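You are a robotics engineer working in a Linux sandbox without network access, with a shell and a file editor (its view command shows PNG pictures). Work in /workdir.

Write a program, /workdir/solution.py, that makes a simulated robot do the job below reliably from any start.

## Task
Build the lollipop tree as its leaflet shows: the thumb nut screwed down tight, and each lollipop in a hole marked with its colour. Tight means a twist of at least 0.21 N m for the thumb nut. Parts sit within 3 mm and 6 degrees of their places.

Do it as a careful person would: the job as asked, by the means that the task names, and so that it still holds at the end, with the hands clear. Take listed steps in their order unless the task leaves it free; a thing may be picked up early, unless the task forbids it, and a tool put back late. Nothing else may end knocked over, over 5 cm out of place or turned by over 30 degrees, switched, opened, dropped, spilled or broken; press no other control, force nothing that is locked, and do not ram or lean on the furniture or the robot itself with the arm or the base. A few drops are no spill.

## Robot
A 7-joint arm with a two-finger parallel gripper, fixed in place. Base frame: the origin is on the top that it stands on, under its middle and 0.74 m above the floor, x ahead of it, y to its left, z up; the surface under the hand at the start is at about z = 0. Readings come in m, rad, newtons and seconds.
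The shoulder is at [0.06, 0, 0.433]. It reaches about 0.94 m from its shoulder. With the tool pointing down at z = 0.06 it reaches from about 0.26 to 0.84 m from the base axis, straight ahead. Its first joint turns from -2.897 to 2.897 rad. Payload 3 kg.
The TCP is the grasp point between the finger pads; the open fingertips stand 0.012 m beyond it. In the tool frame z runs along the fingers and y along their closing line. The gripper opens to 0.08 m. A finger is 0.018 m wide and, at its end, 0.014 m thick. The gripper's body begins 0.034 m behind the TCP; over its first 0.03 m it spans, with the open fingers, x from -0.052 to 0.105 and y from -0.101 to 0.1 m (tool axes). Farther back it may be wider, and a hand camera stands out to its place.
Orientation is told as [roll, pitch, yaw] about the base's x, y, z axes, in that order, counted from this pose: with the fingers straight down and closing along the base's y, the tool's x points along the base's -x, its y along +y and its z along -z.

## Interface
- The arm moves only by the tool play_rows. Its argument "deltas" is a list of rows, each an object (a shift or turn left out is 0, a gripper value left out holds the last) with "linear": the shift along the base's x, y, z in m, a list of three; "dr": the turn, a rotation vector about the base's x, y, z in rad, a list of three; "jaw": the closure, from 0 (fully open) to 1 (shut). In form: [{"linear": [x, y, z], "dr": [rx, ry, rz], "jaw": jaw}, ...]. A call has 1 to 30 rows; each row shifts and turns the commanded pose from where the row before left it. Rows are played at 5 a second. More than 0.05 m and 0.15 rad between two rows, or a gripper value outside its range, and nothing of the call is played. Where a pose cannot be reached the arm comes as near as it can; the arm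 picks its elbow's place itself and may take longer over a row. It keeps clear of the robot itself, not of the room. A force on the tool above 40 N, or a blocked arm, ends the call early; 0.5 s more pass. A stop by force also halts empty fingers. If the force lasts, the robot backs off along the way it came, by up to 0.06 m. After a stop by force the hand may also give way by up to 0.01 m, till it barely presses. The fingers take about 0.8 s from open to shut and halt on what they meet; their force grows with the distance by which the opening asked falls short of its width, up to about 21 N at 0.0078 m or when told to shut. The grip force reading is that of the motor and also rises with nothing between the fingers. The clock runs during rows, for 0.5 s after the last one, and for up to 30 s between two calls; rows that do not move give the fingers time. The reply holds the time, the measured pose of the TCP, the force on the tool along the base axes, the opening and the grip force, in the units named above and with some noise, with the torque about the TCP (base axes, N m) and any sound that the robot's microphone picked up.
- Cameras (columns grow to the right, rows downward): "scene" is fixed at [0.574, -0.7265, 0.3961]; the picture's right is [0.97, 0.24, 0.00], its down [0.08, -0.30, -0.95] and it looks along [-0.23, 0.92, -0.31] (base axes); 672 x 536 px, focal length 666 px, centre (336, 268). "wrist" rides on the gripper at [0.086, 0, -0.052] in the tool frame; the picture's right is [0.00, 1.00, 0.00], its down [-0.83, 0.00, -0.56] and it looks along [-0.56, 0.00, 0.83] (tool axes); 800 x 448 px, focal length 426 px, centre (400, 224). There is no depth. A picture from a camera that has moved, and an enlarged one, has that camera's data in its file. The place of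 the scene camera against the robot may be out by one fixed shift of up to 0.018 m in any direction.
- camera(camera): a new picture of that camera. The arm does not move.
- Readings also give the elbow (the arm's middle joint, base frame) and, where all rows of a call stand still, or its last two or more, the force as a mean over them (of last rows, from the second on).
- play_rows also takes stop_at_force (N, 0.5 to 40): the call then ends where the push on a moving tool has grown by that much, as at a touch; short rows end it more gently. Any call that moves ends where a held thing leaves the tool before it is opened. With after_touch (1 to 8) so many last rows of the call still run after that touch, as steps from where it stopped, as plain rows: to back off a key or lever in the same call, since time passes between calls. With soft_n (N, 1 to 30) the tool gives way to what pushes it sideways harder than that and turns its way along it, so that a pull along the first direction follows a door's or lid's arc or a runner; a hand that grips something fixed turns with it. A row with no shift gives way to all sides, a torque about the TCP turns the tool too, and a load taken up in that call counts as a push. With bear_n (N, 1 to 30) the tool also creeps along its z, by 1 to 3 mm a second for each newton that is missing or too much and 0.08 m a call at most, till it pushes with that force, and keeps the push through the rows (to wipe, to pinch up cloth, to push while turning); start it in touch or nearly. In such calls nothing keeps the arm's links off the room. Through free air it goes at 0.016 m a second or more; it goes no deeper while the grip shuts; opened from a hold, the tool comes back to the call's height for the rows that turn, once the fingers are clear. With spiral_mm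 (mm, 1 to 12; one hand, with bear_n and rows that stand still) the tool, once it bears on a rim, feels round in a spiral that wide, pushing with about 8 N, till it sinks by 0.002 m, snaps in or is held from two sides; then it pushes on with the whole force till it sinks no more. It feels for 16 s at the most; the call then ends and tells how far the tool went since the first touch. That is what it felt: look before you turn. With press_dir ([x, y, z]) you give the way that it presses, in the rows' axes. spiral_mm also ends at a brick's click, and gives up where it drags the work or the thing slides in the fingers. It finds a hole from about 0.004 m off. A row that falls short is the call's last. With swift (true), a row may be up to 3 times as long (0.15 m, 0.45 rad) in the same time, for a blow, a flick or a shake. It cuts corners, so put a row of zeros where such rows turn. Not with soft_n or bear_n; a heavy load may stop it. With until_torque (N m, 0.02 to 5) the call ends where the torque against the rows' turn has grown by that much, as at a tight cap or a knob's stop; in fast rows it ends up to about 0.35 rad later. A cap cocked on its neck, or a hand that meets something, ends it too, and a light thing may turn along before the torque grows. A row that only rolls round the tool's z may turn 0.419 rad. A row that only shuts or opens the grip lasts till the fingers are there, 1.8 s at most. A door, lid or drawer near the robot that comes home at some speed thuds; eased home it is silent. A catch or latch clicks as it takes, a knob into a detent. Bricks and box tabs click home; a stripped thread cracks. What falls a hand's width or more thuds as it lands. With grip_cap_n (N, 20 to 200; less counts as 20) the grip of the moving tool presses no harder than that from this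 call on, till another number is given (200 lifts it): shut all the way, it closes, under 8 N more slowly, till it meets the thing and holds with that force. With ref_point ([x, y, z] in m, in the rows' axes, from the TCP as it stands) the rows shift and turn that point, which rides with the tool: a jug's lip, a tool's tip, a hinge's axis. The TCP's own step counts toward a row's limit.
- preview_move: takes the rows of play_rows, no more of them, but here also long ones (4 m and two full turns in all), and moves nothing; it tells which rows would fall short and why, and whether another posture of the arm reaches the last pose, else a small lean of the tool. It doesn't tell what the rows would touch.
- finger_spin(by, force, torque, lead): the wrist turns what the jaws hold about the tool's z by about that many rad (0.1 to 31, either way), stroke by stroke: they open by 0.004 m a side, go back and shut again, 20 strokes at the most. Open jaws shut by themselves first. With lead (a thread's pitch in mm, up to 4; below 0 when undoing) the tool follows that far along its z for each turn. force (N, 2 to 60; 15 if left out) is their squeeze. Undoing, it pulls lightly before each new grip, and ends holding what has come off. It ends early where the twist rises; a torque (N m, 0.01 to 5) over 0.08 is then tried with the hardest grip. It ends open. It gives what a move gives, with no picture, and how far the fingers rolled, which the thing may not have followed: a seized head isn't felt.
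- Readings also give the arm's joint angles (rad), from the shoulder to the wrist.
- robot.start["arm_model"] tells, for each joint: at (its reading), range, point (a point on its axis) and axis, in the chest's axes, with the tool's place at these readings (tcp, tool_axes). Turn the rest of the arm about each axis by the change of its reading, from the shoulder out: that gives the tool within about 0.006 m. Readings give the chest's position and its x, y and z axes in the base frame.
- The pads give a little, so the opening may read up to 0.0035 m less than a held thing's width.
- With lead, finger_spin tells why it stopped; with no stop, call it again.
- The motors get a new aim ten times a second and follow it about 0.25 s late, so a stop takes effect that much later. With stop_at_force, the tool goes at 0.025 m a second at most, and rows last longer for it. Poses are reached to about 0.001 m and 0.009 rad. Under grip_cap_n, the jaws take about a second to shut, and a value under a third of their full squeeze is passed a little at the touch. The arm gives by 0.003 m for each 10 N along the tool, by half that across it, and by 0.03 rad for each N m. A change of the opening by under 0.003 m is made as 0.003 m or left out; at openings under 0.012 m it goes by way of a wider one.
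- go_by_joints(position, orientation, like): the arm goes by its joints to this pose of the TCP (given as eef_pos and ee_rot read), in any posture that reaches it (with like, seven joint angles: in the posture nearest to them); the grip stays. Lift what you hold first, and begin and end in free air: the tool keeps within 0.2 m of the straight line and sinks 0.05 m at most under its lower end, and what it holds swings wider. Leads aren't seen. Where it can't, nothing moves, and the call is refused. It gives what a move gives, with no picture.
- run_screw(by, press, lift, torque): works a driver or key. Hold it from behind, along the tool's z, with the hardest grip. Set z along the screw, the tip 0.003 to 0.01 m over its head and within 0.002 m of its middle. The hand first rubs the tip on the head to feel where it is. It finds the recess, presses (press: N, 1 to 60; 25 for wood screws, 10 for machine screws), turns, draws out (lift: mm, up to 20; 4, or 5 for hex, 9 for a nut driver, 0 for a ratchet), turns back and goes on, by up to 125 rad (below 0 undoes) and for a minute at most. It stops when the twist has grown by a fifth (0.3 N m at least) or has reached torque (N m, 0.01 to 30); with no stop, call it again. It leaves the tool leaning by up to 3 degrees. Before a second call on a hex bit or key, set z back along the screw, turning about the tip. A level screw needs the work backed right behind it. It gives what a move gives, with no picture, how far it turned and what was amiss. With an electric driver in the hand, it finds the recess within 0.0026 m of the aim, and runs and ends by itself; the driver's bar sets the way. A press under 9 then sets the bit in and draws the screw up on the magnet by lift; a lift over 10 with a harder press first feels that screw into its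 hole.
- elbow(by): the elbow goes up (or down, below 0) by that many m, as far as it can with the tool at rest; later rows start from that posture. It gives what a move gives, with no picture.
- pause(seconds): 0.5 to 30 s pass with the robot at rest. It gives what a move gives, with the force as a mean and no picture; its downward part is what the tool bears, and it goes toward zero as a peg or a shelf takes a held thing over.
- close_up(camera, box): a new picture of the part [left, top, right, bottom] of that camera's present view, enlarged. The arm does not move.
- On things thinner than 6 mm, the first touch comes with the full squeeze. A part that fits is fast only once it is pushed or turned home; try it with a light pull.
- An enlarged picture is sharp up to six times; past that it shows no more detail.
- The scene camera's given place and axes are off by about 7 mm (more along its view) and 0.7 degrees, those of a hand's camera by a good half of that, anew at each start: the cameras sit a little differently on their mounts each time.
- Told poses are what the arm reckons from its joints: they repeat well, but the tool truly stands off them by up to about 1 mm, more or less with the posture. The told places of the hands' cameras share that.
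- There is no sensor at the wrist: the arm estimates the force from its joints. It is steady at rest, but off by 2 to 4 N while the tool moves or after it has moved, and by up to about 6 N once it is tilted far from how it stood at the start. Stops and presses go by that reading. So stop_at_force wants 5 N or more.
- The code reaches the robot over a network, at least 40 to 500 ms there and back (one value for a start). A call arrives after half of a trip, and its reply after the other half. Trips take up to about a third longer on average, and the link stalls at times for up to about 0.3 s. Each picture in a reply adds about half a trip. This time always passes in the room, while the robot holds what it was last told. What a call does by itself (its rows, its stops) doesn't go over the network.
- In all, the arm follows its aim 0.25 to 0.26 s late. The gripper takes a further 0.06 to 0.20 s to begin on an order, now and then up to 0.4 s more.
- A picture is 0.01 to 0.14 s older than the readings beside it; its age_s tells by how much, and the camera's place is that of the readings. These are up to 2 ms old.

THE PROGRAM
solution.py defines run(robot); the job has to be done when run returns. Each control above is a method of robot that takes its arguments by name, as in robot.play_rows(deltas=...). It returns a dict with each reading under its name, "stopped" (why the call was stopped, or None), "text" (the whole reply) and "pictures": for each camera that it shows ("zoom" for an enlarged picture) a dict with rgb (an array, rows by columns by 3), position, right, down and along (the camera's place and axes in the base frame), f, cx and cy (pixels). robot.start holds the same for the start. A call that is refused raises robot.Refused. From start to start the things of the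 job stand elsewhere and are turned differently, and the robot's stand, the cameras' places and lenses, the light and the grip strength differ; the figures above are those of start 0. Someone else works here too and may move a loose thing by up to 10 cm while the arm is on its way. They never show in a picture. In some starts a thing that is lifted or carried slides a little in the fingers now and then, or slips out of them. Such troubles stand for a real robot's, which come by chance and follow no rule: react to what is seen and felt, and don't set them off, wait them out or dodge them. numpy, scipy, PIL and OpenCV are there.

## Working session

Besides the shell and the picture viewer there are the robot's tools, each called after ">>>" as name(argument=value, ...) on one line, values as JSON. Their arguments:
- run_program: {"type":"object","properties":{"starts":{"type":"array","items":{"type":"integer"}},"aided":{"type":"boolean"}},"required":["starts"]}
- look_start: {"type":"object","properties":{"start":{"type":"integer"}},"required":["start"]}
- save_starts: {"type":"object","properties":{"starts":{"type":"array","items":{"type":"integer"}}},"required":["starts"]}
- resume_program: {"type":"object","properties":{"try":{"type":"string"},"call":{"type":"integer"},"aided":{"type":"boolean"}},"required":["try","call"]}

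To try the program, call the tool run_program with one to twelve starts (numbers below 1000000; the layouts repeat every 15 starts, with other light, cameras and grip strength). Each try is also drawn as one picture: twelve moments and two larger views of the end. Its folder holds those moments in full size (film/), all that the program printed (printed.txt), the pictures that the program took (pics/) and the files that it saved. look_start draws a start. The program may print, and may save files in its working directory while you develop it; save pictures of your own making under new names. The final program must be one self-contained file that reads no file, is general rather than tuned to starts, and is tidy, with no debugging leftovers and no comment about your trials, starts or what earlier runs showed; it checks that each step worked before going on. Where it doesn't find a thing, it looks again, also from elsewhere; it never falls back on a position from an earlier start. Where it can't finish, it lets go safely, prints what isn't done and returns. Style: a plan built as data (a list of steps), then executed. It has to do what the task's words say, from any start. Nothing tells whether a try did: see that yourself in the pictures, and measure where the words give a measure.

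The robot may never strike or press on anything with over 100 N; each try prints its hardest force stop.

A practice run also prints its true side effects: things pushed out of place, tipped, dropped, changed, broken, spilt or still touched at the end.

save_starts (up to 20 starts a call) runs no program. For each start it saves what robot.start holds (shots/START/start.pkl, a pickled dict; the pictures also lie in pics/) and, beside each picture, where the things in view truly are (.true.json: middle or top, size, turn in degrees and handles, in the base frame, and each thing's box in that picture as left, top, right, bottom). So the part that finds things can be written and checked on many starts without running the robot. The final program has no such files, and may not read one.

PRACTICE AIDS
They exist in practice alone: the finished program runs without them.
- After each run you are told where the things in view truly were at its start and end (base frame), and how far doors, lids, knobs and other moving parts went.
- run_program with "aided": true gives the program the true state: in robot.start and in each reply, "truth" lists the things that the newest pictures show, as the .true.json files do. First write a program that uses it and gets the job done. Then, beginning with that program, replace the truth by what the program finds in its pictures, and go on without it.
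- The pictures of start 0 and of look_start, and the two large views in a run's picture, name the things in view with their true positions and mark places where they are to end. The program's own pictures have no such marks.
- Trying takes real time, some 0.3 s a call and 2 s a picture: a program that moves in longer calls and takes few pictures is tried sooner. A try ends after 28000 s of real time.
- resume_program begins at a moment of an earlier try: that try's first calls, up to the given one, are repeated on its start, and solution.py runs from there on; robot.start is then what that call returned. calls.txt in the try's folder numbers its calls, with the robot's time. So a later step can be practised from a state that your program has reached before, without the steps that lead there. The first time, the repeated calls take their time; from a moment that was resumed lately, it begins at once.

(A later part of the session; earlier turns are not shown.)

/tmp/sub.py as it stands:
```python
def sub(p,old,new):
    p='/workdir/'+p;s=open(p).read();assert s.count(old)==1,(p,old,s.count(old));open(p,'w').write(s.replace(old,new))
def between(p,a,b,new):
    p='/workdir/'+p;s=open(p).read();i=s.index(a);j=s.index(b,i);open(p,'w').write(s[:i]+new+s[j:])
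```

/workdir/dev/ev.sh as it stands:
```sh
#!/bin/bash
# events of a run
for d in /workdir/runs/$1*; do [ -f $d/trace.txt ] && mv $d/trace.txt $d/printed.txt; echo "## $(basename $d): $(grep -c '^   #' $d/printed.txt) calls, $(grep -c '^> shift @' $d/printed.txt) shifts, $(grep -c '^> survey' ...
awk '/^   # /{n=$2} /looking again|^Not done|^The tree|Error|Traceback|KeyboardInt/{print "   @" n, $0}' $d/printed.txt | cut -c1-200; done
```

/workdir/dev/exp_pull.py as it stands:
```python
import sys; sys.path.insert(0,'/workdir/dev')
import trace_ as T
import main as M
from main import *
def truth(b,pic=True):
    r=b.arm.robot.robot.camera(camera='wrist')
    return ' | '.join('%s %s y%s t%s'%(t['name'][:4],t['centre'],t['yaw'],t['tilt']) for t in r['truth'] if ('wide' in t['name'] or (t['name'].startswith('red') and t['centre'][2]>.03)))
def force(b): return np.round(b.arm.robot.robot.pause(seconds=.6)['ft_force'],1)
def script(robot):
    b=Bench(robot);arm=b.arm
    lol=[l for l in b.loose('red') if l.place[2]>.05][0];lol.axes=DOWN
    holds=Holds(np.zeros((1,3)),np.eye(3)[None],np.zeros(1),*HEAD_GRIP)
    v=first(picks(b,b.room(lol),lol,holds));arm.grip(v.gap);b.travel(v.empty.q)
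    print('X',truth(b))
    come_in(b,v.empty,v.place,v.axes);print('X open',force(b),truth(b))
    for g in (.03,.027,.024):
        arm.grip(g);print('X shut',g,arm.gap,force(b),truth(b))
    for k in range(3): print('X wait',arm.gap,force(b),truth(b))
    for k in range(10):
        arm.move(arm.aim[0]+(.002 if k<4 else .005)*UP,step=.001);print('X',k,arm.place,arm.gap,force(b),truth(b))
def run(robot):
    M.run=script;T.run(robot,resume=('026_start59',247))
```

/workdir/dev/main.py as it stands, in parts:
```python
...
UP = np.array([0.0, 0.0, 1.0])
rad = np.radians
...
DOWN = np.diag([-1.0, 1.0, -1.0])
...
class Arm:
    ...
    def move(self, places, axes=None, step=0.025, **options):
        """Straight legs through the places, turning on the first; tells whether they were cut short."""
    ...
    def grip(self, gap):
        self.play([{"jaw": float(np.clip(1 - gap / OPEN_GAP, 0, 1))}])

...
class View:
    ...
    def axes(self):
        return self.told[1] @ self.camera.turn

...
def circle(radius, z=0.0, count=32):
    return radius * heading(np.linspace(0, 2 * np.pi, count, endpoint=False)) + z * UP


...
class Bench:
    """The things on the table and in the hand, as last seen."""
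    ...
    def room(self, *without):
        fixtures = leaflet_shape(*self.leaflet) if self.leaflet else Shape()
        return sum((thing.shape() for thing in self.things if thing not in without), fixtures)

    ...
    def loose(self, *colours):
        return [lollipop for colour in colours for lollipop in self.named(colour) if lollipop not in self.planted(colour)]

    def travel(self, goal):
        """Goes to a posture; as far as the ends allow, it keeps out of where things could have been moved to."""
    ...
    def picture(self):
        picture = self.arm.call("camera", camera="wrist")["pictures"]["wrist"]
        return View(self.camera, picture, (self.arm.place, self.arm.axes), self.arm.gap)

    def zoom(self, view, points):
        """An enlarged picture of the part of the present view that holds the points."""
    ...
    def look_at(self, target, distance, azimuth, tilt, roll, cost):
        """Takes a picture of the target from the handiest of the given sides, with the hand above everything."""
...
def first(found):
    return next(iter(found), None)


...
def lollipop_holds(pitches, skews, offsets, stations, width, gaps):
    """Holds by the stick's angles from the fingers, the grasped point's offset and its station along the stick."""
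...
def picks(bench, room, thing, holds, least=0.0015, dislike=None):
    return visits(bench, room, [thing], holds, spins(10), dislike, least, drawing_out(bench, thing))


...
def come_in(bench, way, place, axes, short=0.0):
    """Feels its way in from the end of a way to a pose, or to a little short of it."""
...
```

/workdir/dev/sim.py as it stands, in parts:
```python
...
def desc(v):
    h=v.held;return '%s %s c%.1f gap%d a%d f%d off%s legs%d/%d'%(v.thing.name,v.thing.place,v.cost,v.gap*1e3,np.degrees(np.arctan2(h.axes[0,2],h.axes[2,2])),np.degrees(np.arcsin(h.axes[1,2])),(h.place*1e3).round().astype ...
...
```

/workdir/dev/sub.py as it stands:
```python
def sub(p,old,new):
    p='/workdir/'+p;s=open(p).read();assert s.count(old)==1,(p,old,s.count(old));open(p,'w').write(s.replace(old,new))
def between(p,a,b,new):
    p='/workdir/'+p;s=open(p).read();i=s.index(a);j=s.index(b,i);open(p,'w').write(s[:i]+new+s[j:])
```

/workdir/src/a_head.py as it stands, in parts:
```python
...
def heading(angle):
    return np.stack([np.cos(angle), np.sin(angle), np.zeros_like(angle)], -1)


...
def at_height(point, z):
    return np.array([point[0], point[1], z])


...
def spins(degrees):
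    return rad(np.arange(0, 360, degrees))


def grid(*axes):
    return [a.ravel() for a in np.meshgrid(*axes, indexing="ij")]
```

```bash
cd /workdir/dev; ./ev.sh 029 >/dev/null; grep "^X" ../runs/029_start59/printed.txt
```

```text
X red  [0.278, -0.288, 0.052] y-17.0 t0 | wide [0.321, -0.208, 0.014] y-135.0 t0
X open [-1.6  0.   1.1] red  [0.278, -0.288, 0.052] y-17.0 t0 | wide [0.321, -0.208, 0.014] y-135.0 t0
X shut 0.03 0.0304 [-1.5  0.1  1.2] red  [0.278, -0.288, 0.052] y-17.0 t0 | wide [0.321, -0.208, 0.014] y-135.0 t0
X shut 0.027 0.0275 [-1.6  0.   1.1] red  [0.278, -0.287, 0.052] y-18.0 t1 | wide [0.32, -0.208, 0.014] y-135.0 t0
X shut 0.024 0.0264 [-0.7  0.6  0. ] red  [0.279, -0.287, 0.052] y-12.0 t3 | wide [0.312, -0.205, 0.014] y-129.0 t0
X wait 0.0264 [-0.3 -2.7  3.5] red  [0.295, -0.282, 0.052] y-4.0 t4 | wide [0.315, -0.195, 0.014] y-120.0 t0
X wait 0.0264 [-0.6 -0.6  3.7] red  [0.295, -0.281, 0.051] y-3.0 t4 | wide [0.315, -0.195, 0.014] y-121.0 t0
X wait 0.0264 [-0.5 -0.6  3.8] red  [0.294, -0.281, 0.051] y-3.0 t4 | wide [0.315, -0.195, 0.014] y-121.0 t0
X 0 [ 0.2783 -0.2876  0.0883] 0.0242 [-1.5  0.5  3.5] red  [0.298, -0.282, 0.051] y-3.0 t6 | wide [0.316, -0.197, 0.014] y-120.0 t0
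X 1 [ 0.2783 -0.2876  0.0902] 0.0242 [-1.   1.1  2.7] red  [0.314, -0.286, 0.05] y-1.0 t17 | wide [0.321, -0.205, 0.014] y-117.0 t0
X 2 [ 0.2782 -0.2874  0.0926] 0.0242 [-0.3  1.9  2.1] red  [0.322, -0.29, 0.049] y1.0 t21 | wide [0.325, -0.209, 0.014] y-114.0 t0
X 3 [ 0.2784 -0.2875  0.0946] 0.0242 [-1.2  1.   1.9] red  [0.328, -0.292, 0.048] y3.0 t23 | wide [0.328, -0.213, 0.014] y-113.0 t0
X 4 [ 0.2783 -0.2877  0.0993] 0.0242 [-1.   2.1  0.8] red  [0.335, -0.296, 0.048] y4.0 t25 | wide [0.331, -0.216, 0.014] y-111.0 t0
X 5 [ 0.2784 -0.288   0.1041] 0.0242 [-1.8  1.6  1.3] red  [0.34, -0.299, 0.047] y5.0 t27 | wide [0.334, -0.22, 0.014] y-109.0 t0
X 6 [ 0.2784 -0.2876  0.1083] 0.0242 [-2.4  2.2  2.3] red  [0.345, -0.301, 0.046] y6.0 t28 | wide [0.337, -0.223, 0.014] y-107.0 t0
X 7 [ 0.2783 -0.2874  0.1137] 0.0242 [-1.3  2.2  1.3] red  [0.351, -0.303, 0.046] y7.0 t31 | wide [0.339, -0.226, 0.014] y-106.0 t0
X 8 [ 0.2783 -0.2874  0.1184] 0.0242 [-1.1  0.3  1.5] red  [0.354, -0.305, 0.045] y8.0 t32 | wide [0.342, -0.228, 0.014] y-105.0 t0
X 9 [ 0.2783 -0.2877  0.1233] 0.0242 [-1.1 -0.7 -0.2] red  [0.358, -0.307, 0.044] y8.0 t34 | wide [0.344, -0.23, 0.014] y-104.0 t0
```

```bash
cd /workdir/dev; grep -E "^   #" ../runs/029_start59/printed.txt | cut -c1-250 | sed -n '5,12p'; ls ../runs/029_start59/pics | head -50 | tr '\n' ' '; python3 - <<'EOF'
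import cv2,glob,numpy as np
f=sorted(glob.glob('/workdir/runs/029_start59/pics/*wrist.png'));print(len(f))
ims=[cv2.resize(cv2.imread(f[k]),None,fx=.62,fy=.62,interpolation=cv2.INTER_AREA) for k in (-18,-17,-15,-14,-13,-10,-9,-6,-1)]
cv2.imwrite('t.png',np.vstack([np.hstack(ims[i:i+3]) for i in (0,3,6)]))
EOF
```

```text
   # 252 play_rows {'rows': 1, 'jaw': 0.62} t592 [ 0.2778 -0.2872  0.085 ] F [-1.6  0.   1.1] g 0.0304 
   # 253 play_rows {'rows': 1, 'jaw': 0.66} t595 [ 0.2778 -0.2872  0.085 ] F [-1.6  0.1  1.1] g 0.0275 
   # 254 play_rows {'rows': 1, 'jaw': 0.7} t598 [ 0.2783 -0.2878  0.0875] F [-2.8 -4.1  4.3] g 0.0264 stopped in row 1: the force on the tool passed its limit at 40 N (the readings are from after the stop); the commanded pose is now the measured one
   # 255 play_rows {'rows': 3} t607 [ 0.2783 -0.2876  0.0884] F [-1.4  0.5  3.5] g 0.0242 
   # 256 play_rows {'rows': 3} t610 [ 0.2783 -0.2876  0.0903] F [-1.   1.1  2.7] g 0.0242 
   # 257 play_rows {'rows': 3} t613 [ 0.2782 -0.2874  0.0927] F [-0.3  1.9  2.2] g 0.0242 
   # 258 play_rows {'rows': 3} t616 [ 0.2784 -0.2875  0.0947] F [-1.2  1.   1.9] g 0.0242 
   # 259 play_rows {'rows': 6} t619 [ 0.2783 -0.2877  0.0994] F [-1.   2.   0.9] g 0.0242 
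291_wrist.json 291_wrist.png 294_wrist.json 294_wrist.png 297_wrist.json 297_wrist.png 300_wrist.json 300_wrist.png 303_wrist.json 303_wrist.png 305_wrist.json 305_wrist.png 307_wrist.json 307_wrist.png 309_wrist.json 309_wrist.png 312_wrist.json 312_wrist.png 316_wrist.json 316_wrist.png 319_wrist.json 319_wrist.png 322_wrist.json 322_wrist.png 325_wrist.json 325_wrist.png 328_wrist.json 328_wrist.png 331_wrist.json 331_wrist.png 334_wrist.json 334_wrist.png 337_wrist.json 337_wrist.png 340_wrist.json 340_wrist.png 18
```

View /workdir/dev/t.png

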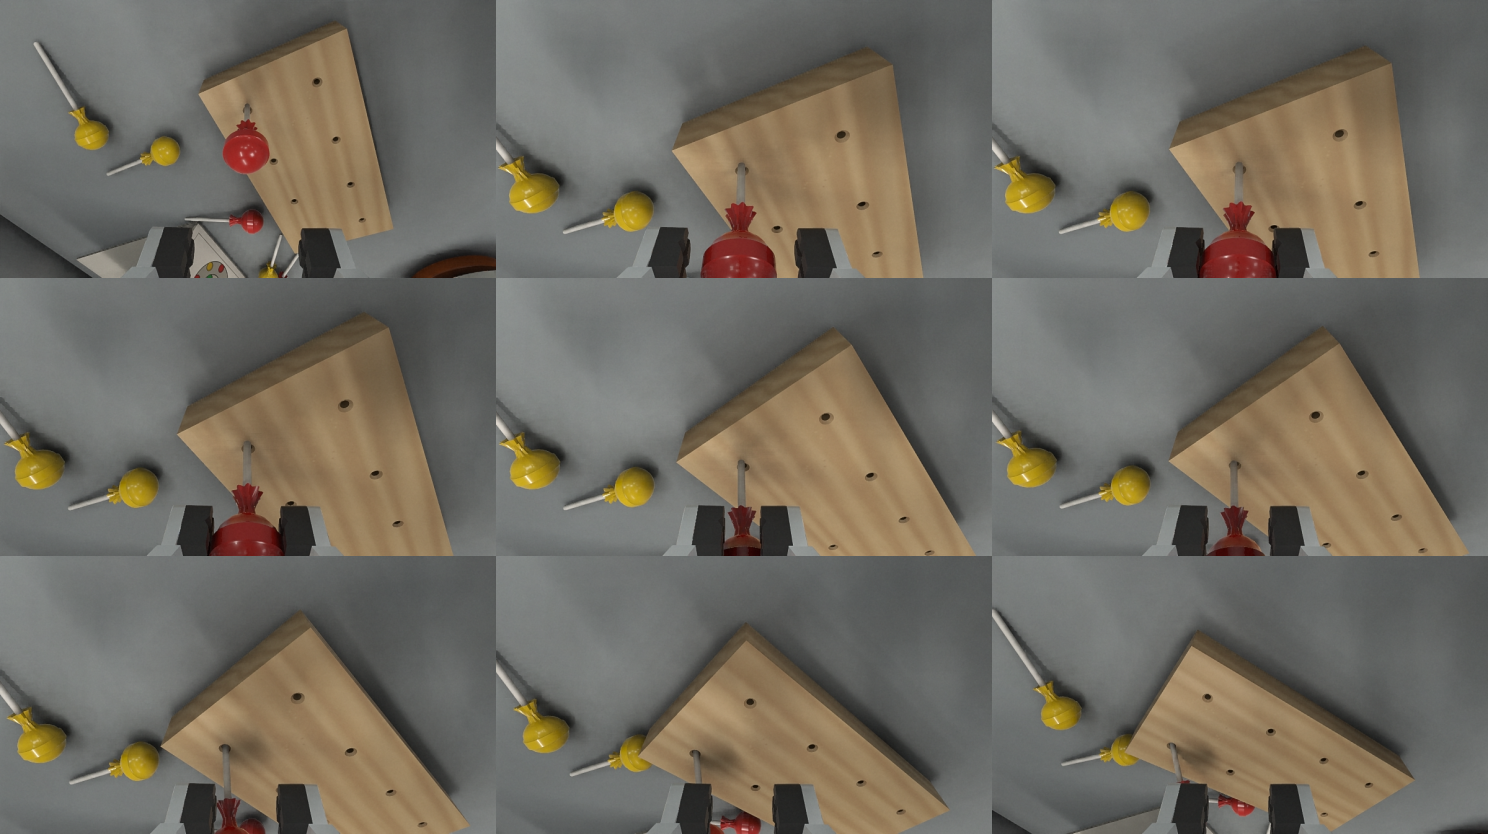

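```bash
cd /workdir/dev; python3 - <<'EOF'
from sub import *
between('dev/exp_pull.py',"def script(robot)",'def run','''def script(robot):
    b=Bench(robot);arm=b.arm
    lol=[l for l in b.loose('red') if l.place[2]>.05][0];lol.axes=DOWN
    p=at_height(lol.place,.028)
    for az in rad([45,135,-45]):
        a,t,r=grid([az],rad([25,35]),spins(30));v=b.look_at(p,.39,a,t,r,-t);b.zoom(v,p+circle(.01))
    h=lollipop_holds([90,80,70,60],[0],[(0,0,0.003)],[0.045],0.003,(0.022,0.013))
    h=replace(h,costs=h.costs+0)
    v=first(picks(b,b.room(lol),lol,h,dislike=lambda pl,ax,t:6*np.abs(ax[:,:,1]@heading(rad(45)))));print('X',T.desc(v),v.axes[:,2])
    arm.grip(v.gap);b.travel(v.empty.q)
    come_in(b,v.empty,v.place,v.axes);print('X open',force(b),truth(b));b.zoom(b.picture(),p+circle(.01))
    arm.grip(0);print('X shut',arm.gap,force(b),truth(b))
    for k in range(3): print('X wait',arm.gap,force(b),truth(b))
    for k in range(6):
        arm.move(arm.aim[0]+.002*UP,step=.001);print('X',k,arm.place,arm.gap,force(b),truth(b))
    for k in range(3): arm.robot.robot.pause(seconds=5);print('X wait',arm.gap,force(b),truth(b))
''')
EOF
```

```text
(no output)
```

>>> resume_program(try="026_start59", call=246, aided=true)

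```text
start 59: the program ran to its end; ended at 590 s after 10 calls; force stops 0; side effects: none; picture: runs/030_start59/film.png
truly, at the start (base frame, m): lollipop tree foot middle [0.354, 0.098, 0.079], turned -25.0 degrees; large tier middle [0.498, 0.265, 0.03], turned -145.0 degrees; small tier middle [0.222, -0.05, 0.025], turned 20.0 degrees; red lollipop middle [0.278, -0.288, 0.052], turned -17.0 degrees; yellow lollipop middle [0.795, 0.243, 0.008], turned 46.0 degrees; red lollipop middle [0.435, -0.26, 0.008], turned -124.0 degrees; yellow lollipop middle [0.381, -0.362, 0.008], turned -103.0 degrees; red lollipop middle [0.507, -0.146, 0.008], turned -120.0 degrees; yellow lollipop middle [0.488, -0.174, 0.008], turned -107.0 degrees; red lollipop middle [0.795, 0.065, 0.008], turned -12.0 degrees; yellow lollipop middle [0.334, -0.424, 0.008], turned 155.0 degrees; green lollipop middle [0.446, -0.067, 0.008], turned -11.0 degrees; green lollipop middle [0.118, -0.197, 0.008], turned -62.0 degrees; green lollipop middle [0.524, 0.019, 0.008], turned 26.0 degrees; green lollipop middle [0.591, -0.07, 0.008], turned -36.0 degrees; thumb nut middle [0.384, -0.286, 0.013], turned 123.0 degrees
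truly, at the end (base frame, m): lollipop tree foot middle [0.453, 0.099, 0.079], turned -24.0 degrees; large tier middle [0.453, 0.1, 0.065], turned 156.0 degrees; small tier middle [0.453, 0.099, 0.12], turned -24.0 degrees; red lollipop middle [0.278, -0.288, 0.052], turned -17.0 degrees; red lollipop middle [0.435, -0.26, 0.008], turned -124.0 degrees; yellow lollipop middle [0.381, -0.362, 0.008], turned -103.0 degrees; red lollipop middle [0.507, -0.146, 0.008], turned -120.0 degrees; yellow lollipop middle [0.488, -0.174, 0.008], turned -107.0 degrees; red lollipop middle [0.795, 0.065, 0.008], turned -12.0 degrees; yellow lollipop middle [0.334, -0.424, 0.008], turned 155.0 degrees; green lollipop middle [0.469, 0.065, 0.145], turned -45.0 degrees; green lollipop middle [0.491, 0.115, 0.145], turned -11.0 degrees; green lollipop middle [0.42, 0.087, 0.145], turned 0.0 degrees; green lollipop middle [0.441, 0.137, 0.145], turned 90.0 degrees; thumb nut middle [0.453, 0.099, 0.158], turned -94.0 degrees; wide lollipop block middle [0.321, -0.208, 0.014], turned -135.0 degrees
AttributeError: 'NoneType' object has no attribute 'held'
```

```bash
cd /workdir/dev; ./ev.sh 030 >/dev/null; grep -E "^X|stopped|Error" ../runs/030_start59/printed.txt | cut -c1-170;  python3 - <<'EOF'
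import cv2,glob,numpy as np
f=sorted(glob.glob('/workdir/runs/030_start59/pics/*zoom.png'))+sorted(glob.glob('/workdir/runs/030_start59/pics/*wrist.png'))[-1:]*2
ims=[cv2.resize(cv2.imread(x),(520,291),interpolation=cv2.INTER_AREA) for x in f]
cv2.imwrite('t.png',np.vstack([np.hstack(ims[i:i+3]) for i in (0,3)]))
EOF
```

```text
AttributeError: 'NoneType' object has no attribute 'held'Traceback (most recent call last):
  File "<stdin>", line 4, in <module>
    return _nx.concatenate(arrs, 0, dtype=dtype, casting=casting)
           ~~~~~~~~~~~~~~~^^^^^^^^^^^^^^^^^^^^^^^^^^^^^^^^^^^^^^^
ValueError: all the input array dimensions except for the concatenation axis must match exactly, but along dimension 1, the array at index 0 has size 1560 and the array at index 1 has size 1040
```

View /workdir/dev/t.png

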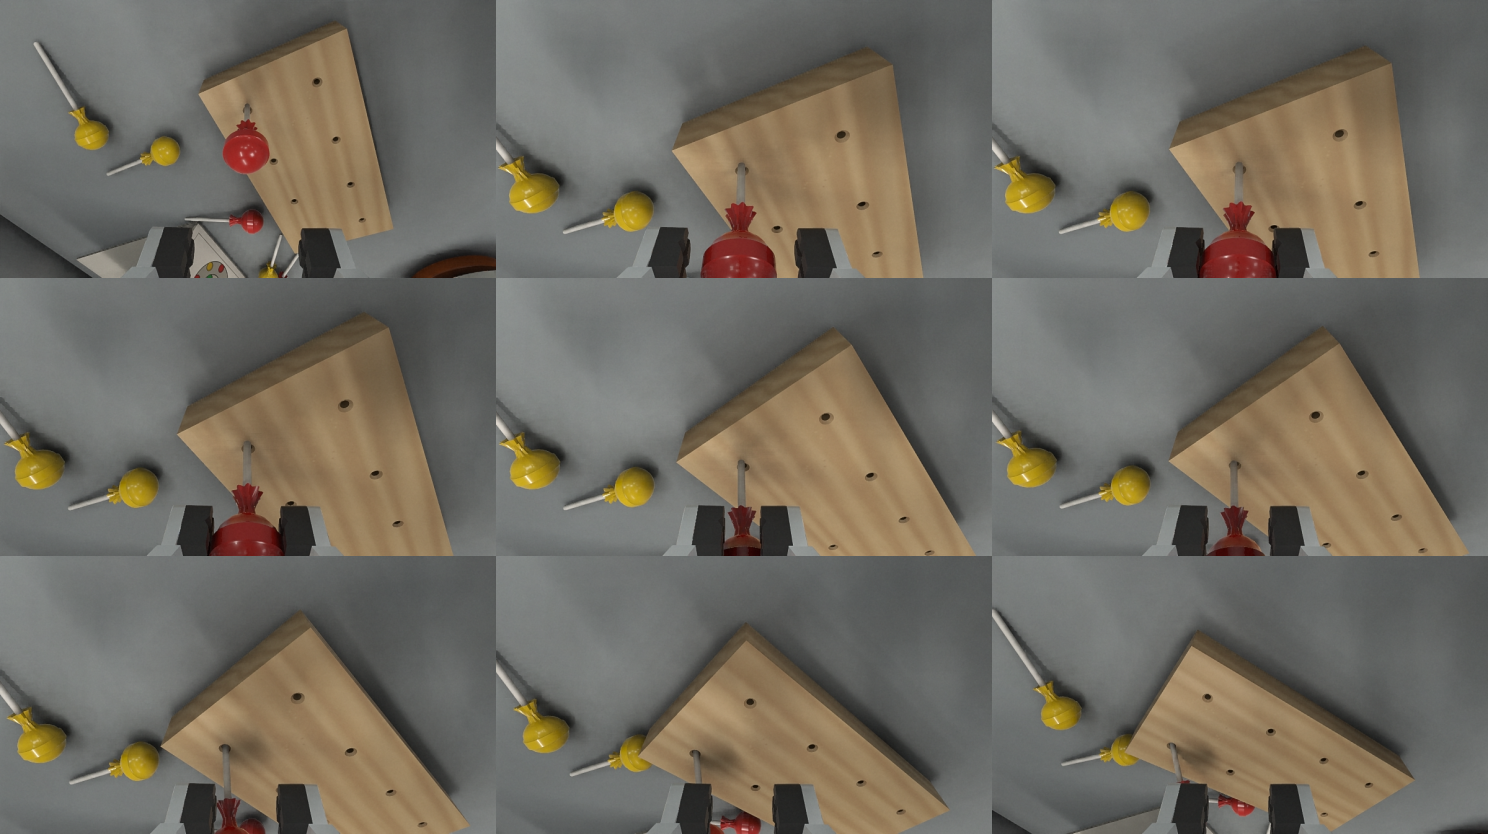

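```bash
cd /workdir; ls; ls dev src; wc -l src/*.py; cat solution.py | head -50
```

```text
dev
pics
runs
shots
solution.py
src
start0
dev:
__pycache__
at.sh
bench0.pkl
bench1.pkl
bench10.pkl
bench11.pkl
bench12.pkl
bench13.pkl
bench14.pkl
bench2.pkl
bench3.pkl
bench4.pkl
bench5.pkl
bench6.pkl
bench7.pkl
bench8.pkl
bench9.pkl
build.sh
col.py
dbg.py
ev.sh
exp_nut.py
exp_pull.py
exp_turn.py
fake.py
feas.py
feas2.py
g1.py
g2.py
g3.py
g4.py
g5.py
g6.py
g7.py
g8.py
g9.py
h.py
held.py
kin.py
kin0.py
m1.py
m2.py
m3.py
m4.py
m5.py
m_scene0.png
m_scene1.png
m_scene2.png
m_wrist0.png
m_wrist1.png
m_wrist2.png
main.py
maps.png
maps.py
mont.py
off.py
ov.py
own.py
pr.sh
sc0.npy
sim.py
sub.py
t.png
t2.png
t3.png
tile.py
tips.py
trace_.py
vis.py
why.py
world0.pkl
world1.pkl
world10.pkl
world11.pkl
world12.pkl
world13.pkl
world14.pkl
world2.pkl
world3.pkl
world4.pkl
world5.pkl
world6.pkl
world7.pkl
world8.pkl
world9.pkl
wrapper.py

src:
a_head.py
b_arm.py
c_robot.py
d_sight.py
e_things.py
f_find.py
g_bench.py
h_plan.py
i_hand.py
j_steps.py
   131 src/a_head.py
   407 src/b_arm.py
    80 src/c_robot.py
   215 src/d_sight.py
   342 src/e_things.py
   346 src/f_find.py
   183 src/g_bench.py
   382 src/h_plan.py
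   198 src/i_hand.py
   294 src/j_steps.py
  2578 total
import sys; sys.path.insert(0,'/workdir/dev')
from exp_pull import run
```

```bash
cd /workdir; cat src/a_head.py src/j_steps.py
```

```text
"""Builds the lollipop tree: two tiers on the post, the thumb nut, then twelve lollipops."""
from collections import Counter
from contextlib import contextmanager, suppress
from dataclasses import dataclass, field, replace
from functools import lru_cache, partial
from itertools import islice, product
from typing import Callable

import cv2
import numpy as np
from scipy.spatial.transform import Rotation

UP = np.array([0.0, 0.0, 1.0])
rad = np.radians


class Trouble(Exception):
    """An attempt did not work out."""


class NoWay(Trouble):
    """No free way was found for a move, so it was not begun."""


# ---------------------------------------------------------------- the kit (metres)

FOOT_RADIUS, FOOT_THICKNESS, COLLAR_RADIUS, COLLAR_TOP = 0.066, 0.016, 0.022, 0.035
POST_SIDE, POST_SHOULDER, STUD_TOP = 0.014, 0.141, 0.158
DISC_THICKNESS, MARK_RADIUS, SINK_RADIUS = 0.0195, 0.010, 0.004
NUT_RADIUS, NUT_MIDDLE, NUT_SEAT = 0.0165, 0.013, 0.145
BORE_RADIUS, THREAD_LENGTH, THREAD_PITCH_MM = 0.004, 0.0075, 1.25
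NUT_PROFILE = (0.011, 0.0), (0.0156, 0.007), (0.0156, 0.0201), (0.0108, 0.0252)
HEAD_RADIUS, BELT_RADIUS, STICK_RADIUS, STICK_REACH = 0.0127, 0.0134, 0.0019, 0.0805
HEAD_HEIGHT, HOLE_DEPTH, TWIST = 0.0129, 0.016, ((0.003, 0.0175), (0.0062, 0.0255))
BLOCK_LENGTH, BLOCK_HEIGHT, BLOCK_WIDTHS = 0.22, 0.028, {"wide block": 0.11, "long block": 0.055}
SHEET_WIDTH, SHEET_LENGTH, SHEET_SLOPE, SHEET_DEPTH = 0.42, 0.297, rad(62), 0.195
BENCH_SIDE = 0.58
SHEET_ROWS, SHEET_COLUMNS = (0.0, 0.008, 0.094, 0.181, 0.268, 0.297), (-0.21, -0.2, -0.067, 0.067, 0.2, 0.21)


@dataclass(frozen=True)
class TierKind:
    radius: float
    height: float
    hub: float
    ring: float
    seat: float
    marks: tuple  # colour and angle from a flat of the square bore


LOLLIPOP_COLOURS = ("green", "red", "yellow")
TIERS = {
    "large tier": TierKind(0.09, 0.06, 0.017, 0.077, 0.035,
                           tuple(("yellow" if k % 2 else "red", k * np.pi / 4) for k in range(8))),
    "small tier": TierKind(0.05, 0.05, 0.016, 0.038, 0.095,
                           tuple(("green", k * np.pi / 4) for k in (1, 3, 5, 7))),
}


# ---------------------------------------------------------------- small geometry

def norm(v):
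    return np.linalg.norm(v, axis=-1)


def unit(v):
    return v / norm(v)[..., None]


def heading(angle):
    return np.stack([np.cos(angle), np.sin(angle), np.zeros_like(angle)], -1)


def bearing(v):
    return np.arctan2(v[..., 1], v[..., 0])


def wrap(angle, period=2 * np.pi):
    return (angle + period / 2) % period - period / 2


def at_height(point, z):
    return np.array([point[0], point[1], z])


def turn_about(axis, angle):
    angle = np.asarray(angle, float)
    i, j = (axis + 1) % 3, (axis + 2) % 3
    matrix = np.zeros(angle.shape + (3, 3))
    matrix[..., axis, axis] = 1
    matrix[..., i, i] = matrix[..., j, j] = np.cos(angle)
    matrix[..., j, i] = np.sin(angle)
    matrix[..., i, j] = -matrix[..., j, i]
    return matrix


def rx(angle):
    return turn_about(0, angle)


def ry(angle):
    return turn_about(1, angle)


def rz(angle):
    return turn_about(2, angle)


def turned(vector):
    return Rotation.from_rotvec(vector).as_matrix()


def turn_between(start, end):
    return Rotation.from_matrix(end @ np.swapaxes(start, -1, -2)).as_rotvec()


def swing(a, b):
    """The least rotation that takes unit vector a to unit vector b."""
    axis = np.cross(a, b)
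    return turned(axis / np.maximum(norm(axis), 1e-9)[..., None]
                  * np.arctan2(norm(axis), (a * b).sum(-1))[..., None])


def spins(degrees):
    return rad(np.arange(0, 360, degrees))


def grid(*axes):
    return [a.ravel() for a in np.meshgrid(*axes, indexing="ij")]




# ---------------------------------------------------------------- the steps

STROKE, SEATING_TWIST = 2.6, 0.15
TIGHTENING_TWISTS = 0.3, 0.3, 0.26, 0.23, 0.23  # the lower ones are for fingers that slip at the higher ones
HOLE_CAPTURE = 0.0013  # how far off a hole's middle a tip still slips in


def measure_post(bench):
    """Looks down on the post for its exact place and the heading of its flats."""
    foot = bench.find("foot")
    distance, azimuth, tilt, roll = grid([0.15, 0.19, 0.25], spins(45), rad([0, 6, 12]), spins(20))
    distance, azimuth, tilt, roll = (a[(tilt > 0) | (azimuth == 0)] for a in (distance, azimuth, tilt, roll))
    view = bench.look_at(foot.place + POST_SHOULDER * UP, distance, azimuth, tilt, roll, 8 * distance + 8 * tilt)
    seen = bench.look_again(foot, view, reaches=WIDE)
    post = find_post(bench.zoom(view, seen.world(circle(0.016, POST_SHOULDER))), seen)
    foot.place, foot.axes, bench.post_measured = post.place, post.axes, True


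def slide_foot(bench, site):
    """Moves the foot by its post, just clear of the table."""
    arm, foot, lift = bench.arm, bench.find("foot"), 0.008 * UP
    room = bench.room(foot)
    for visit in visits(bench, room, [foot.taken_as(Post)], POST_HOLDS, spins(90)):
        place, axes = tool_poses(site.place, site.axes, visit.held.place, visit.held.axes)
        above = settle(visit.empty.q, place + visit.empty.shifts[-1], axes)
        path = None if above is None else track(above, [place], axes)
        if path is not None and clearance(room, path, visit.gap).min() > 0.01:
            take(bench, replace(visit, thing=foot, loaded=replace(visit.loaded, shifts=np.array([0 * lift, lift]))))
            arm.move(place + lift, axes, step=0.012)
            arm.move(arm.aim[0] - 1.2 * lift, stop_at_force=8)
            foot, bench.post_measured = bench.held.moved(arm.place, arm.axes), False
            return let_go(bench, visit, Foot("foot", at_height(foot.place, 0), rz(foot.yaw)))
    raise NoWay("there is no way to slide the foot")


def clear_site(bench):
    """Shifts a part from beside the foot, as long as there is one that the tree would keep the hand from."""
    parts = crowding(bench)
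    if parts:
        return make_room_for(bench, parts)
    bench.cleared_at = bench.find("foot").place


def place_foot(bench):
    """Slides the foot to where the hand can reach all the holes, unless it stands so."""
    measure_post(bench)
    site = better_site(bench)
    if site:
        return slide_foot(bench, site)
    bench.handy_at = bench.find("foot").place


def foot_stayed(bench, place):
    """Whether the foot still stands at the place, or has been built on."""
    built_on = bench.screwed_down or any(map(bench.on_post, bench.named("large tier")))
    return built_on or (place is not None and any(norm(foot.place - place) < 0.01 for foot in bench.named("foot")))


def measure_held_tier(bench):
    view = bench.picture()
    tier = fit(bench.held.moved(*view.hand), [view], ANYHOW, WIDE, (0.002, 0.04))
    if not confirmed(tier, [view]):
        raise Trouble(f"the {tier.name} is askew in the fingers")
    bench.held = fit(tier.taken_as(WholeTier), [view], ANYHOW, FINE, (0.001, 0.02)).taken_as(Tier).seen_from(*view.hand)


def feel_for_post(bench):
    bench.arm.play([{}] * 5, bear_n=10, spiral_mm=4, press_dir=[0, 0, -1])


def lower_tier(bench, visit, seat):
    """Threads the held tier on the post and lowers it to its seat."""
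    measure_held_tier(bench)
    place, axes = tool_poses(seat.place, seat.axes, bench.held.place, bench.held.axes)
    come_in(bench, visit.loaded, place, axes, short=STUD_TOP + 0.006 - seat.place[2])
    for attempt in range(4):
        above = press_down(bench, place, 0.004, 10)
        if above < 0.003:
            break
        if attempt % 2:
            feel_for_post(bench)
    if abs(above) > 0.004:
        raise Trouble(f"the {seat.name} did not slide down to its seat")


def mount_tier(bench, name):
    if not bench.post_measured and not bench.mounted("large tier") and not bench.on_post(bench.find(name)):
        measure_post(bench)
    tier, foot = bench.find(name), bench.find("foot")
    seat = Tier(name, at_height(foot.place, tier.kind.seat), foot.axes)
    pick = pick_for_post(bench, tier, seat, spins(90),
                         lambda places, axes, _: 0.6 * np.abs(wrap(bearing(axes[..., 2]) - tier.yaw, np.pi / 2)))
    if pick is None:
        return make_room_for(bench, [tier])
    take(bench, pick)
    with trying(bench, pick):
        measure_held_tier(bench)
        visit = carry(bench, fittings(bench, bench.room(), [seat], bench.holds.only(bench.held), spins(90)))
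        with trying(bench, visit):
            lower_tier(bench, visit, seat)
    let_go(bench, visit, seat)
    bench.follow_tree(seat, bench.picture())


def wound_wrist(places, axes, _):
    """How much a hand that points down is disliked for a last joint that is not wound back for a stroke."""
    wrist = bearing(places - SHOULDER) - bearing(-axes[..., 0])
    return 3 * np.maximum(0, np.abs(wrap(wrist - (JOINT_LOW[6] + JOINT_HIGH[6] - STROKE) / 2)) - 0.4)


def set_nut_on_stud(bench, pick, seat):
    take(bench, pick)
    visit = carry(bench, fittings(bench, bench.room(), [seat], bench.holds.only(bench.held), spins(10), wound_wrist))
    axis = bench.follow_tree(bench.find("small tier"), bench.picture()).place
    place, axes = tool_poses(at_height(axis, NUT_SEAT), seat.axes, bench.held.place, bench.held.axes)
    come_in(bench, visit.loaded, place, axes, short=STUD_TOP + 0.006 - NUT_SEAT)
    if press_down(bench, place, 0.002, 6) > THREAD_LENGTH + 0.003:
        feel_for_post(bench)
    offset = bench.arm.place - place
    if abs(offset[2] - THREAD_LENGTH) > 0.003 or norm(offset[:2]) > 0.0025:
        raise Trouble("the nut did not settle on the stud")
    bench.held = None
    bench.things.append(replace(seat, place=at_height(axis, NUT_SEAT)))


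def twist_nut(arm, wound_back, by, force, torque):
    """Turns the nut in strokes from a pose of the hand, and tells whether the twist rose to the torque."""
    arm.move(arm.aim[0], wound_back)
    try:
        reply = arm.call("finger_spin", by=by, force=force, torque=torque, lead=THREAD_PITCH_MM)
    finally:
        arm.aim = arm.place, arm.axes
        arm.grip(nut_holds().gaps[1])
    if reply["finger_gap"] < EMPTY_GAP:
        raise Trouble("the nut is not between the fingers")
    return "torque" in (reply["stopped"] or "")


def spin_nut(bench):
    """Runs the nut down, tightens it with the hardest grip, and tells whether it was felt to be tight."""
    twist = partial(twist_nut, bench.arm, bench.arm.aim[1])
    seated = any(twist(6 * STROKE, 15, SEATING_TWIST) for _ in range(6))
    tight = any(twist(STROKE / 2, 60, torque) for torque in TIGHTENING_TWISTS)
    bench.way_out = bench.arm.place + np.array([0 * UP, 0.06 * UP])
    withdraw(bench)
    return seated and tight


def screw_nut(bench):
    nut = bench.find("nut")
    seat = Nut("nut", at_height(bench.find("foot").place, NUT_SEAT), np.eye(3))
    if bench.on_post(nut):
        approach(bench, need(first(picks(bench, bench.room(nut), nut, nut_holds(), dislike=wound_wrist)), "reach the nut"))
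    elif pick := nut.upright and pick_for_post(bench, nut, seat, spins(10)):
        set_nut_on_stud(bench, pick, seat)
    else:
        return make_room_for(bench, [nut])
    tight = spin_nut(bench)
    view = bench.picture()
    for name in TIERS:
        bench.follow_tree(bench.find(name), view)
    nut = bench.find("nut")
    nut.place = at_height(nut.place, NUT_SEAT)
    if abs(bench.look_again(nut, view, (2,), WIDE).place[2] - NUT_SEAT) > 0.003:
        raise Trouble("the nut did not come down to its seat")
    bench.screwed_down, bench.nut_tight = True, tight


def hover_over_hole(bench, colour):
    """Holds the lollipop upright with its tip just over a free hole, and returns the visit and a picture from there."""
    for _ in range(3):
        withdraw(bench)
        visit = carry(bench, plantings(bench, standing_in(bench, colour), bench.holds.only(bench.held)))
        with trying(bench, visit):
            views = [bench.picture()]
            come_in(bench, visit.loaded, visit.place, visit.axes, short=HOLE_DEPTH + 0.01)
        views.append(bench.picture())
        bench.held = find_held_lollipop(views, visit.held)
        if norm(bench.held.stick - visit.held.stick) < 0.06 and norm(bench.held.place - visit.held.place) < 0.003:
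            break
    return visit, views[-1]


def put_tip_in(bench, hole):
    """Lowers the stick into the hole and tells whether it went in; after a miss, tries the likeliest spot that is left."""
    arm = bench.arm

    def tip():
        return bench.held.moved(arm.place, arm.axes).tip

    along, across = grid(np.arange(-0.008, 0.0081, 0.0004), np.arange(-0.004, 0.0041, 0.0004))
    sight = arm.axes @ (bench.held.tip - bench.camera.seat)
    spots = hole + np.column_stack([along, across, 0 * along]) @ rz(bearing(sight)).T
    odds = (1 + (along / 0.003) ** 2 + (across / 0.0014) ** 2) ** -2
    caught = np.exp(-(norm(spots[:, None] - spots) / HOLE_CAPTURE) ** 4)
    for _ in range(10):
        spot = spots[(caught @ odds).argmax()]
        for height in (0.007, 0.005, 0.0035):
            if arm.move(arm.aim[0] + spot + height * UP - tip(), step=0.004):
                return False
            if norm((spot - tip())[:2]) < 0.0005:
                break
        if press_down(bench, arm.place + (hole - tip() - HOLE_DEPTH)[2] * UP, 0.0015, 10) < HOLE_DEPTH / 2:
            return True
        odds = odds * (1 - 0.85 * caught[norm(spots - tip()).argmin()])
        arm.move(arm.aim[0] + 0.008 * UP)
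    return False


def stand_in_hole(bench, colour):
    """Puts the held lollipop into a free hole of its colour, and returns the visit and the hole."""
    for _ in range(2):
        visit, view = hover_over_hole(bench, colour)
        tier, k = min(bench.holes(colour), key=lambda hole: norm(hole[0].holes()[hole[1]][1] - visit.thing.tip))
        hole = bench.follow_tree(tier, view).holes()[k][1]
        if put_tip_in(bench, hole):
            return visit, hole
        bench.setbacks.append(visit)
    raise Trouble(f"the {bench.held.title} did not find its hole")


def plant_lollipop(bench, colour):
    if not bench.loose(colour) or not standing_in(bench, colour):
        raise Trouble(f"no {colour} lollipop or no hole for it was found")
    pick = pick_for_planting(bench, colour)
    if pick is None:
        return make_room_for(bench, bench.loose(colour))
    take(bench, pick)
    with trying(bench, pick):
        bench.held = find_held_lollipop([bench.picture()], bench.held)
        visit, hole = stand_in_hole(bench, colour)
    lollipop = standing(colour, hole)
    let_go(bench, visit, lollipop)
    bench.look_again(lollipop.taken_as(WrappedHead), bench.picture(), FREE, WIDE)


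def planted_enough(bench, colour, count):
    return sum(map(bool, bench.planted(colour))) >= count


# ---------------------------------------------------------------- the plan

@dataclass(frozen=True)
class Step:
    goal: str
    act: Callable
    done: Callable
    vital: bool = True  # whether the later steps depend on it
    patience: int = 18  # each try uses up one, and a trouble two more


PLAN = [
    Step("the parts found", take_stock, lambda bench: bench.known, patience=60),
    Step("room round the foot", clear_site, lambda bench: foot_stayed(bench, bench.cleared_at), vital=False),
    Step("the foot within reach", place_foot, lambda bench: foot_stayed(bench, bench.handy_at), vital=False, patience=9),
    *(Step(f"the {name} on the post", partial(mount_tier, name=name), partial(Bench.mounted, name=name))
      for name in TIERS),
    Step("the thumb nut screwed down", screw_nut, lambda bench: bench.screwed_down, patience=30),
    Step("the thumb nut tight", screw_nut, lambda bench: bench.nut_tight, vital=False, patience=4),
    *(Step(f"{colour} lollipop {count} in its hole", partial(plant_lollipop, colour=colour),
           partial(planted_enough, colour=colour, count=count), vital=False)
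      for colour in LOLLIPOP_COLOURS for count in (1, 2, 3, 4)),
    Step("the tree looked over", take_stock, lambda bench: bench.checked),
]


def next_step(bench, spent):
    """The first step that is not done and is still worth a try, or None."""
    for step in PLAN:
        if not step.done(bench):
            if spent[step] < step.patience:
                return step
            if step.vital:
                return None
    return None


def run(robot):
    bench, spent = Bench(robot), Counter()
    while step := next_step(bench, spent):
        spent[step] += 1
        bench.checked = False
        try:
            step.act(bench)
        except Trouble as trouble:
            print(f"{step.goal}: {trouble}; looking again")
            spent[step] += 2
            bench.known = False
    with suppress(Trouble):
        abandon(bench)
    undone = [step.goal for step in PLAN if not step.done(bench)]
    print("Not done: " + "; ".join(undone) if undone else "The tree is built.")
```

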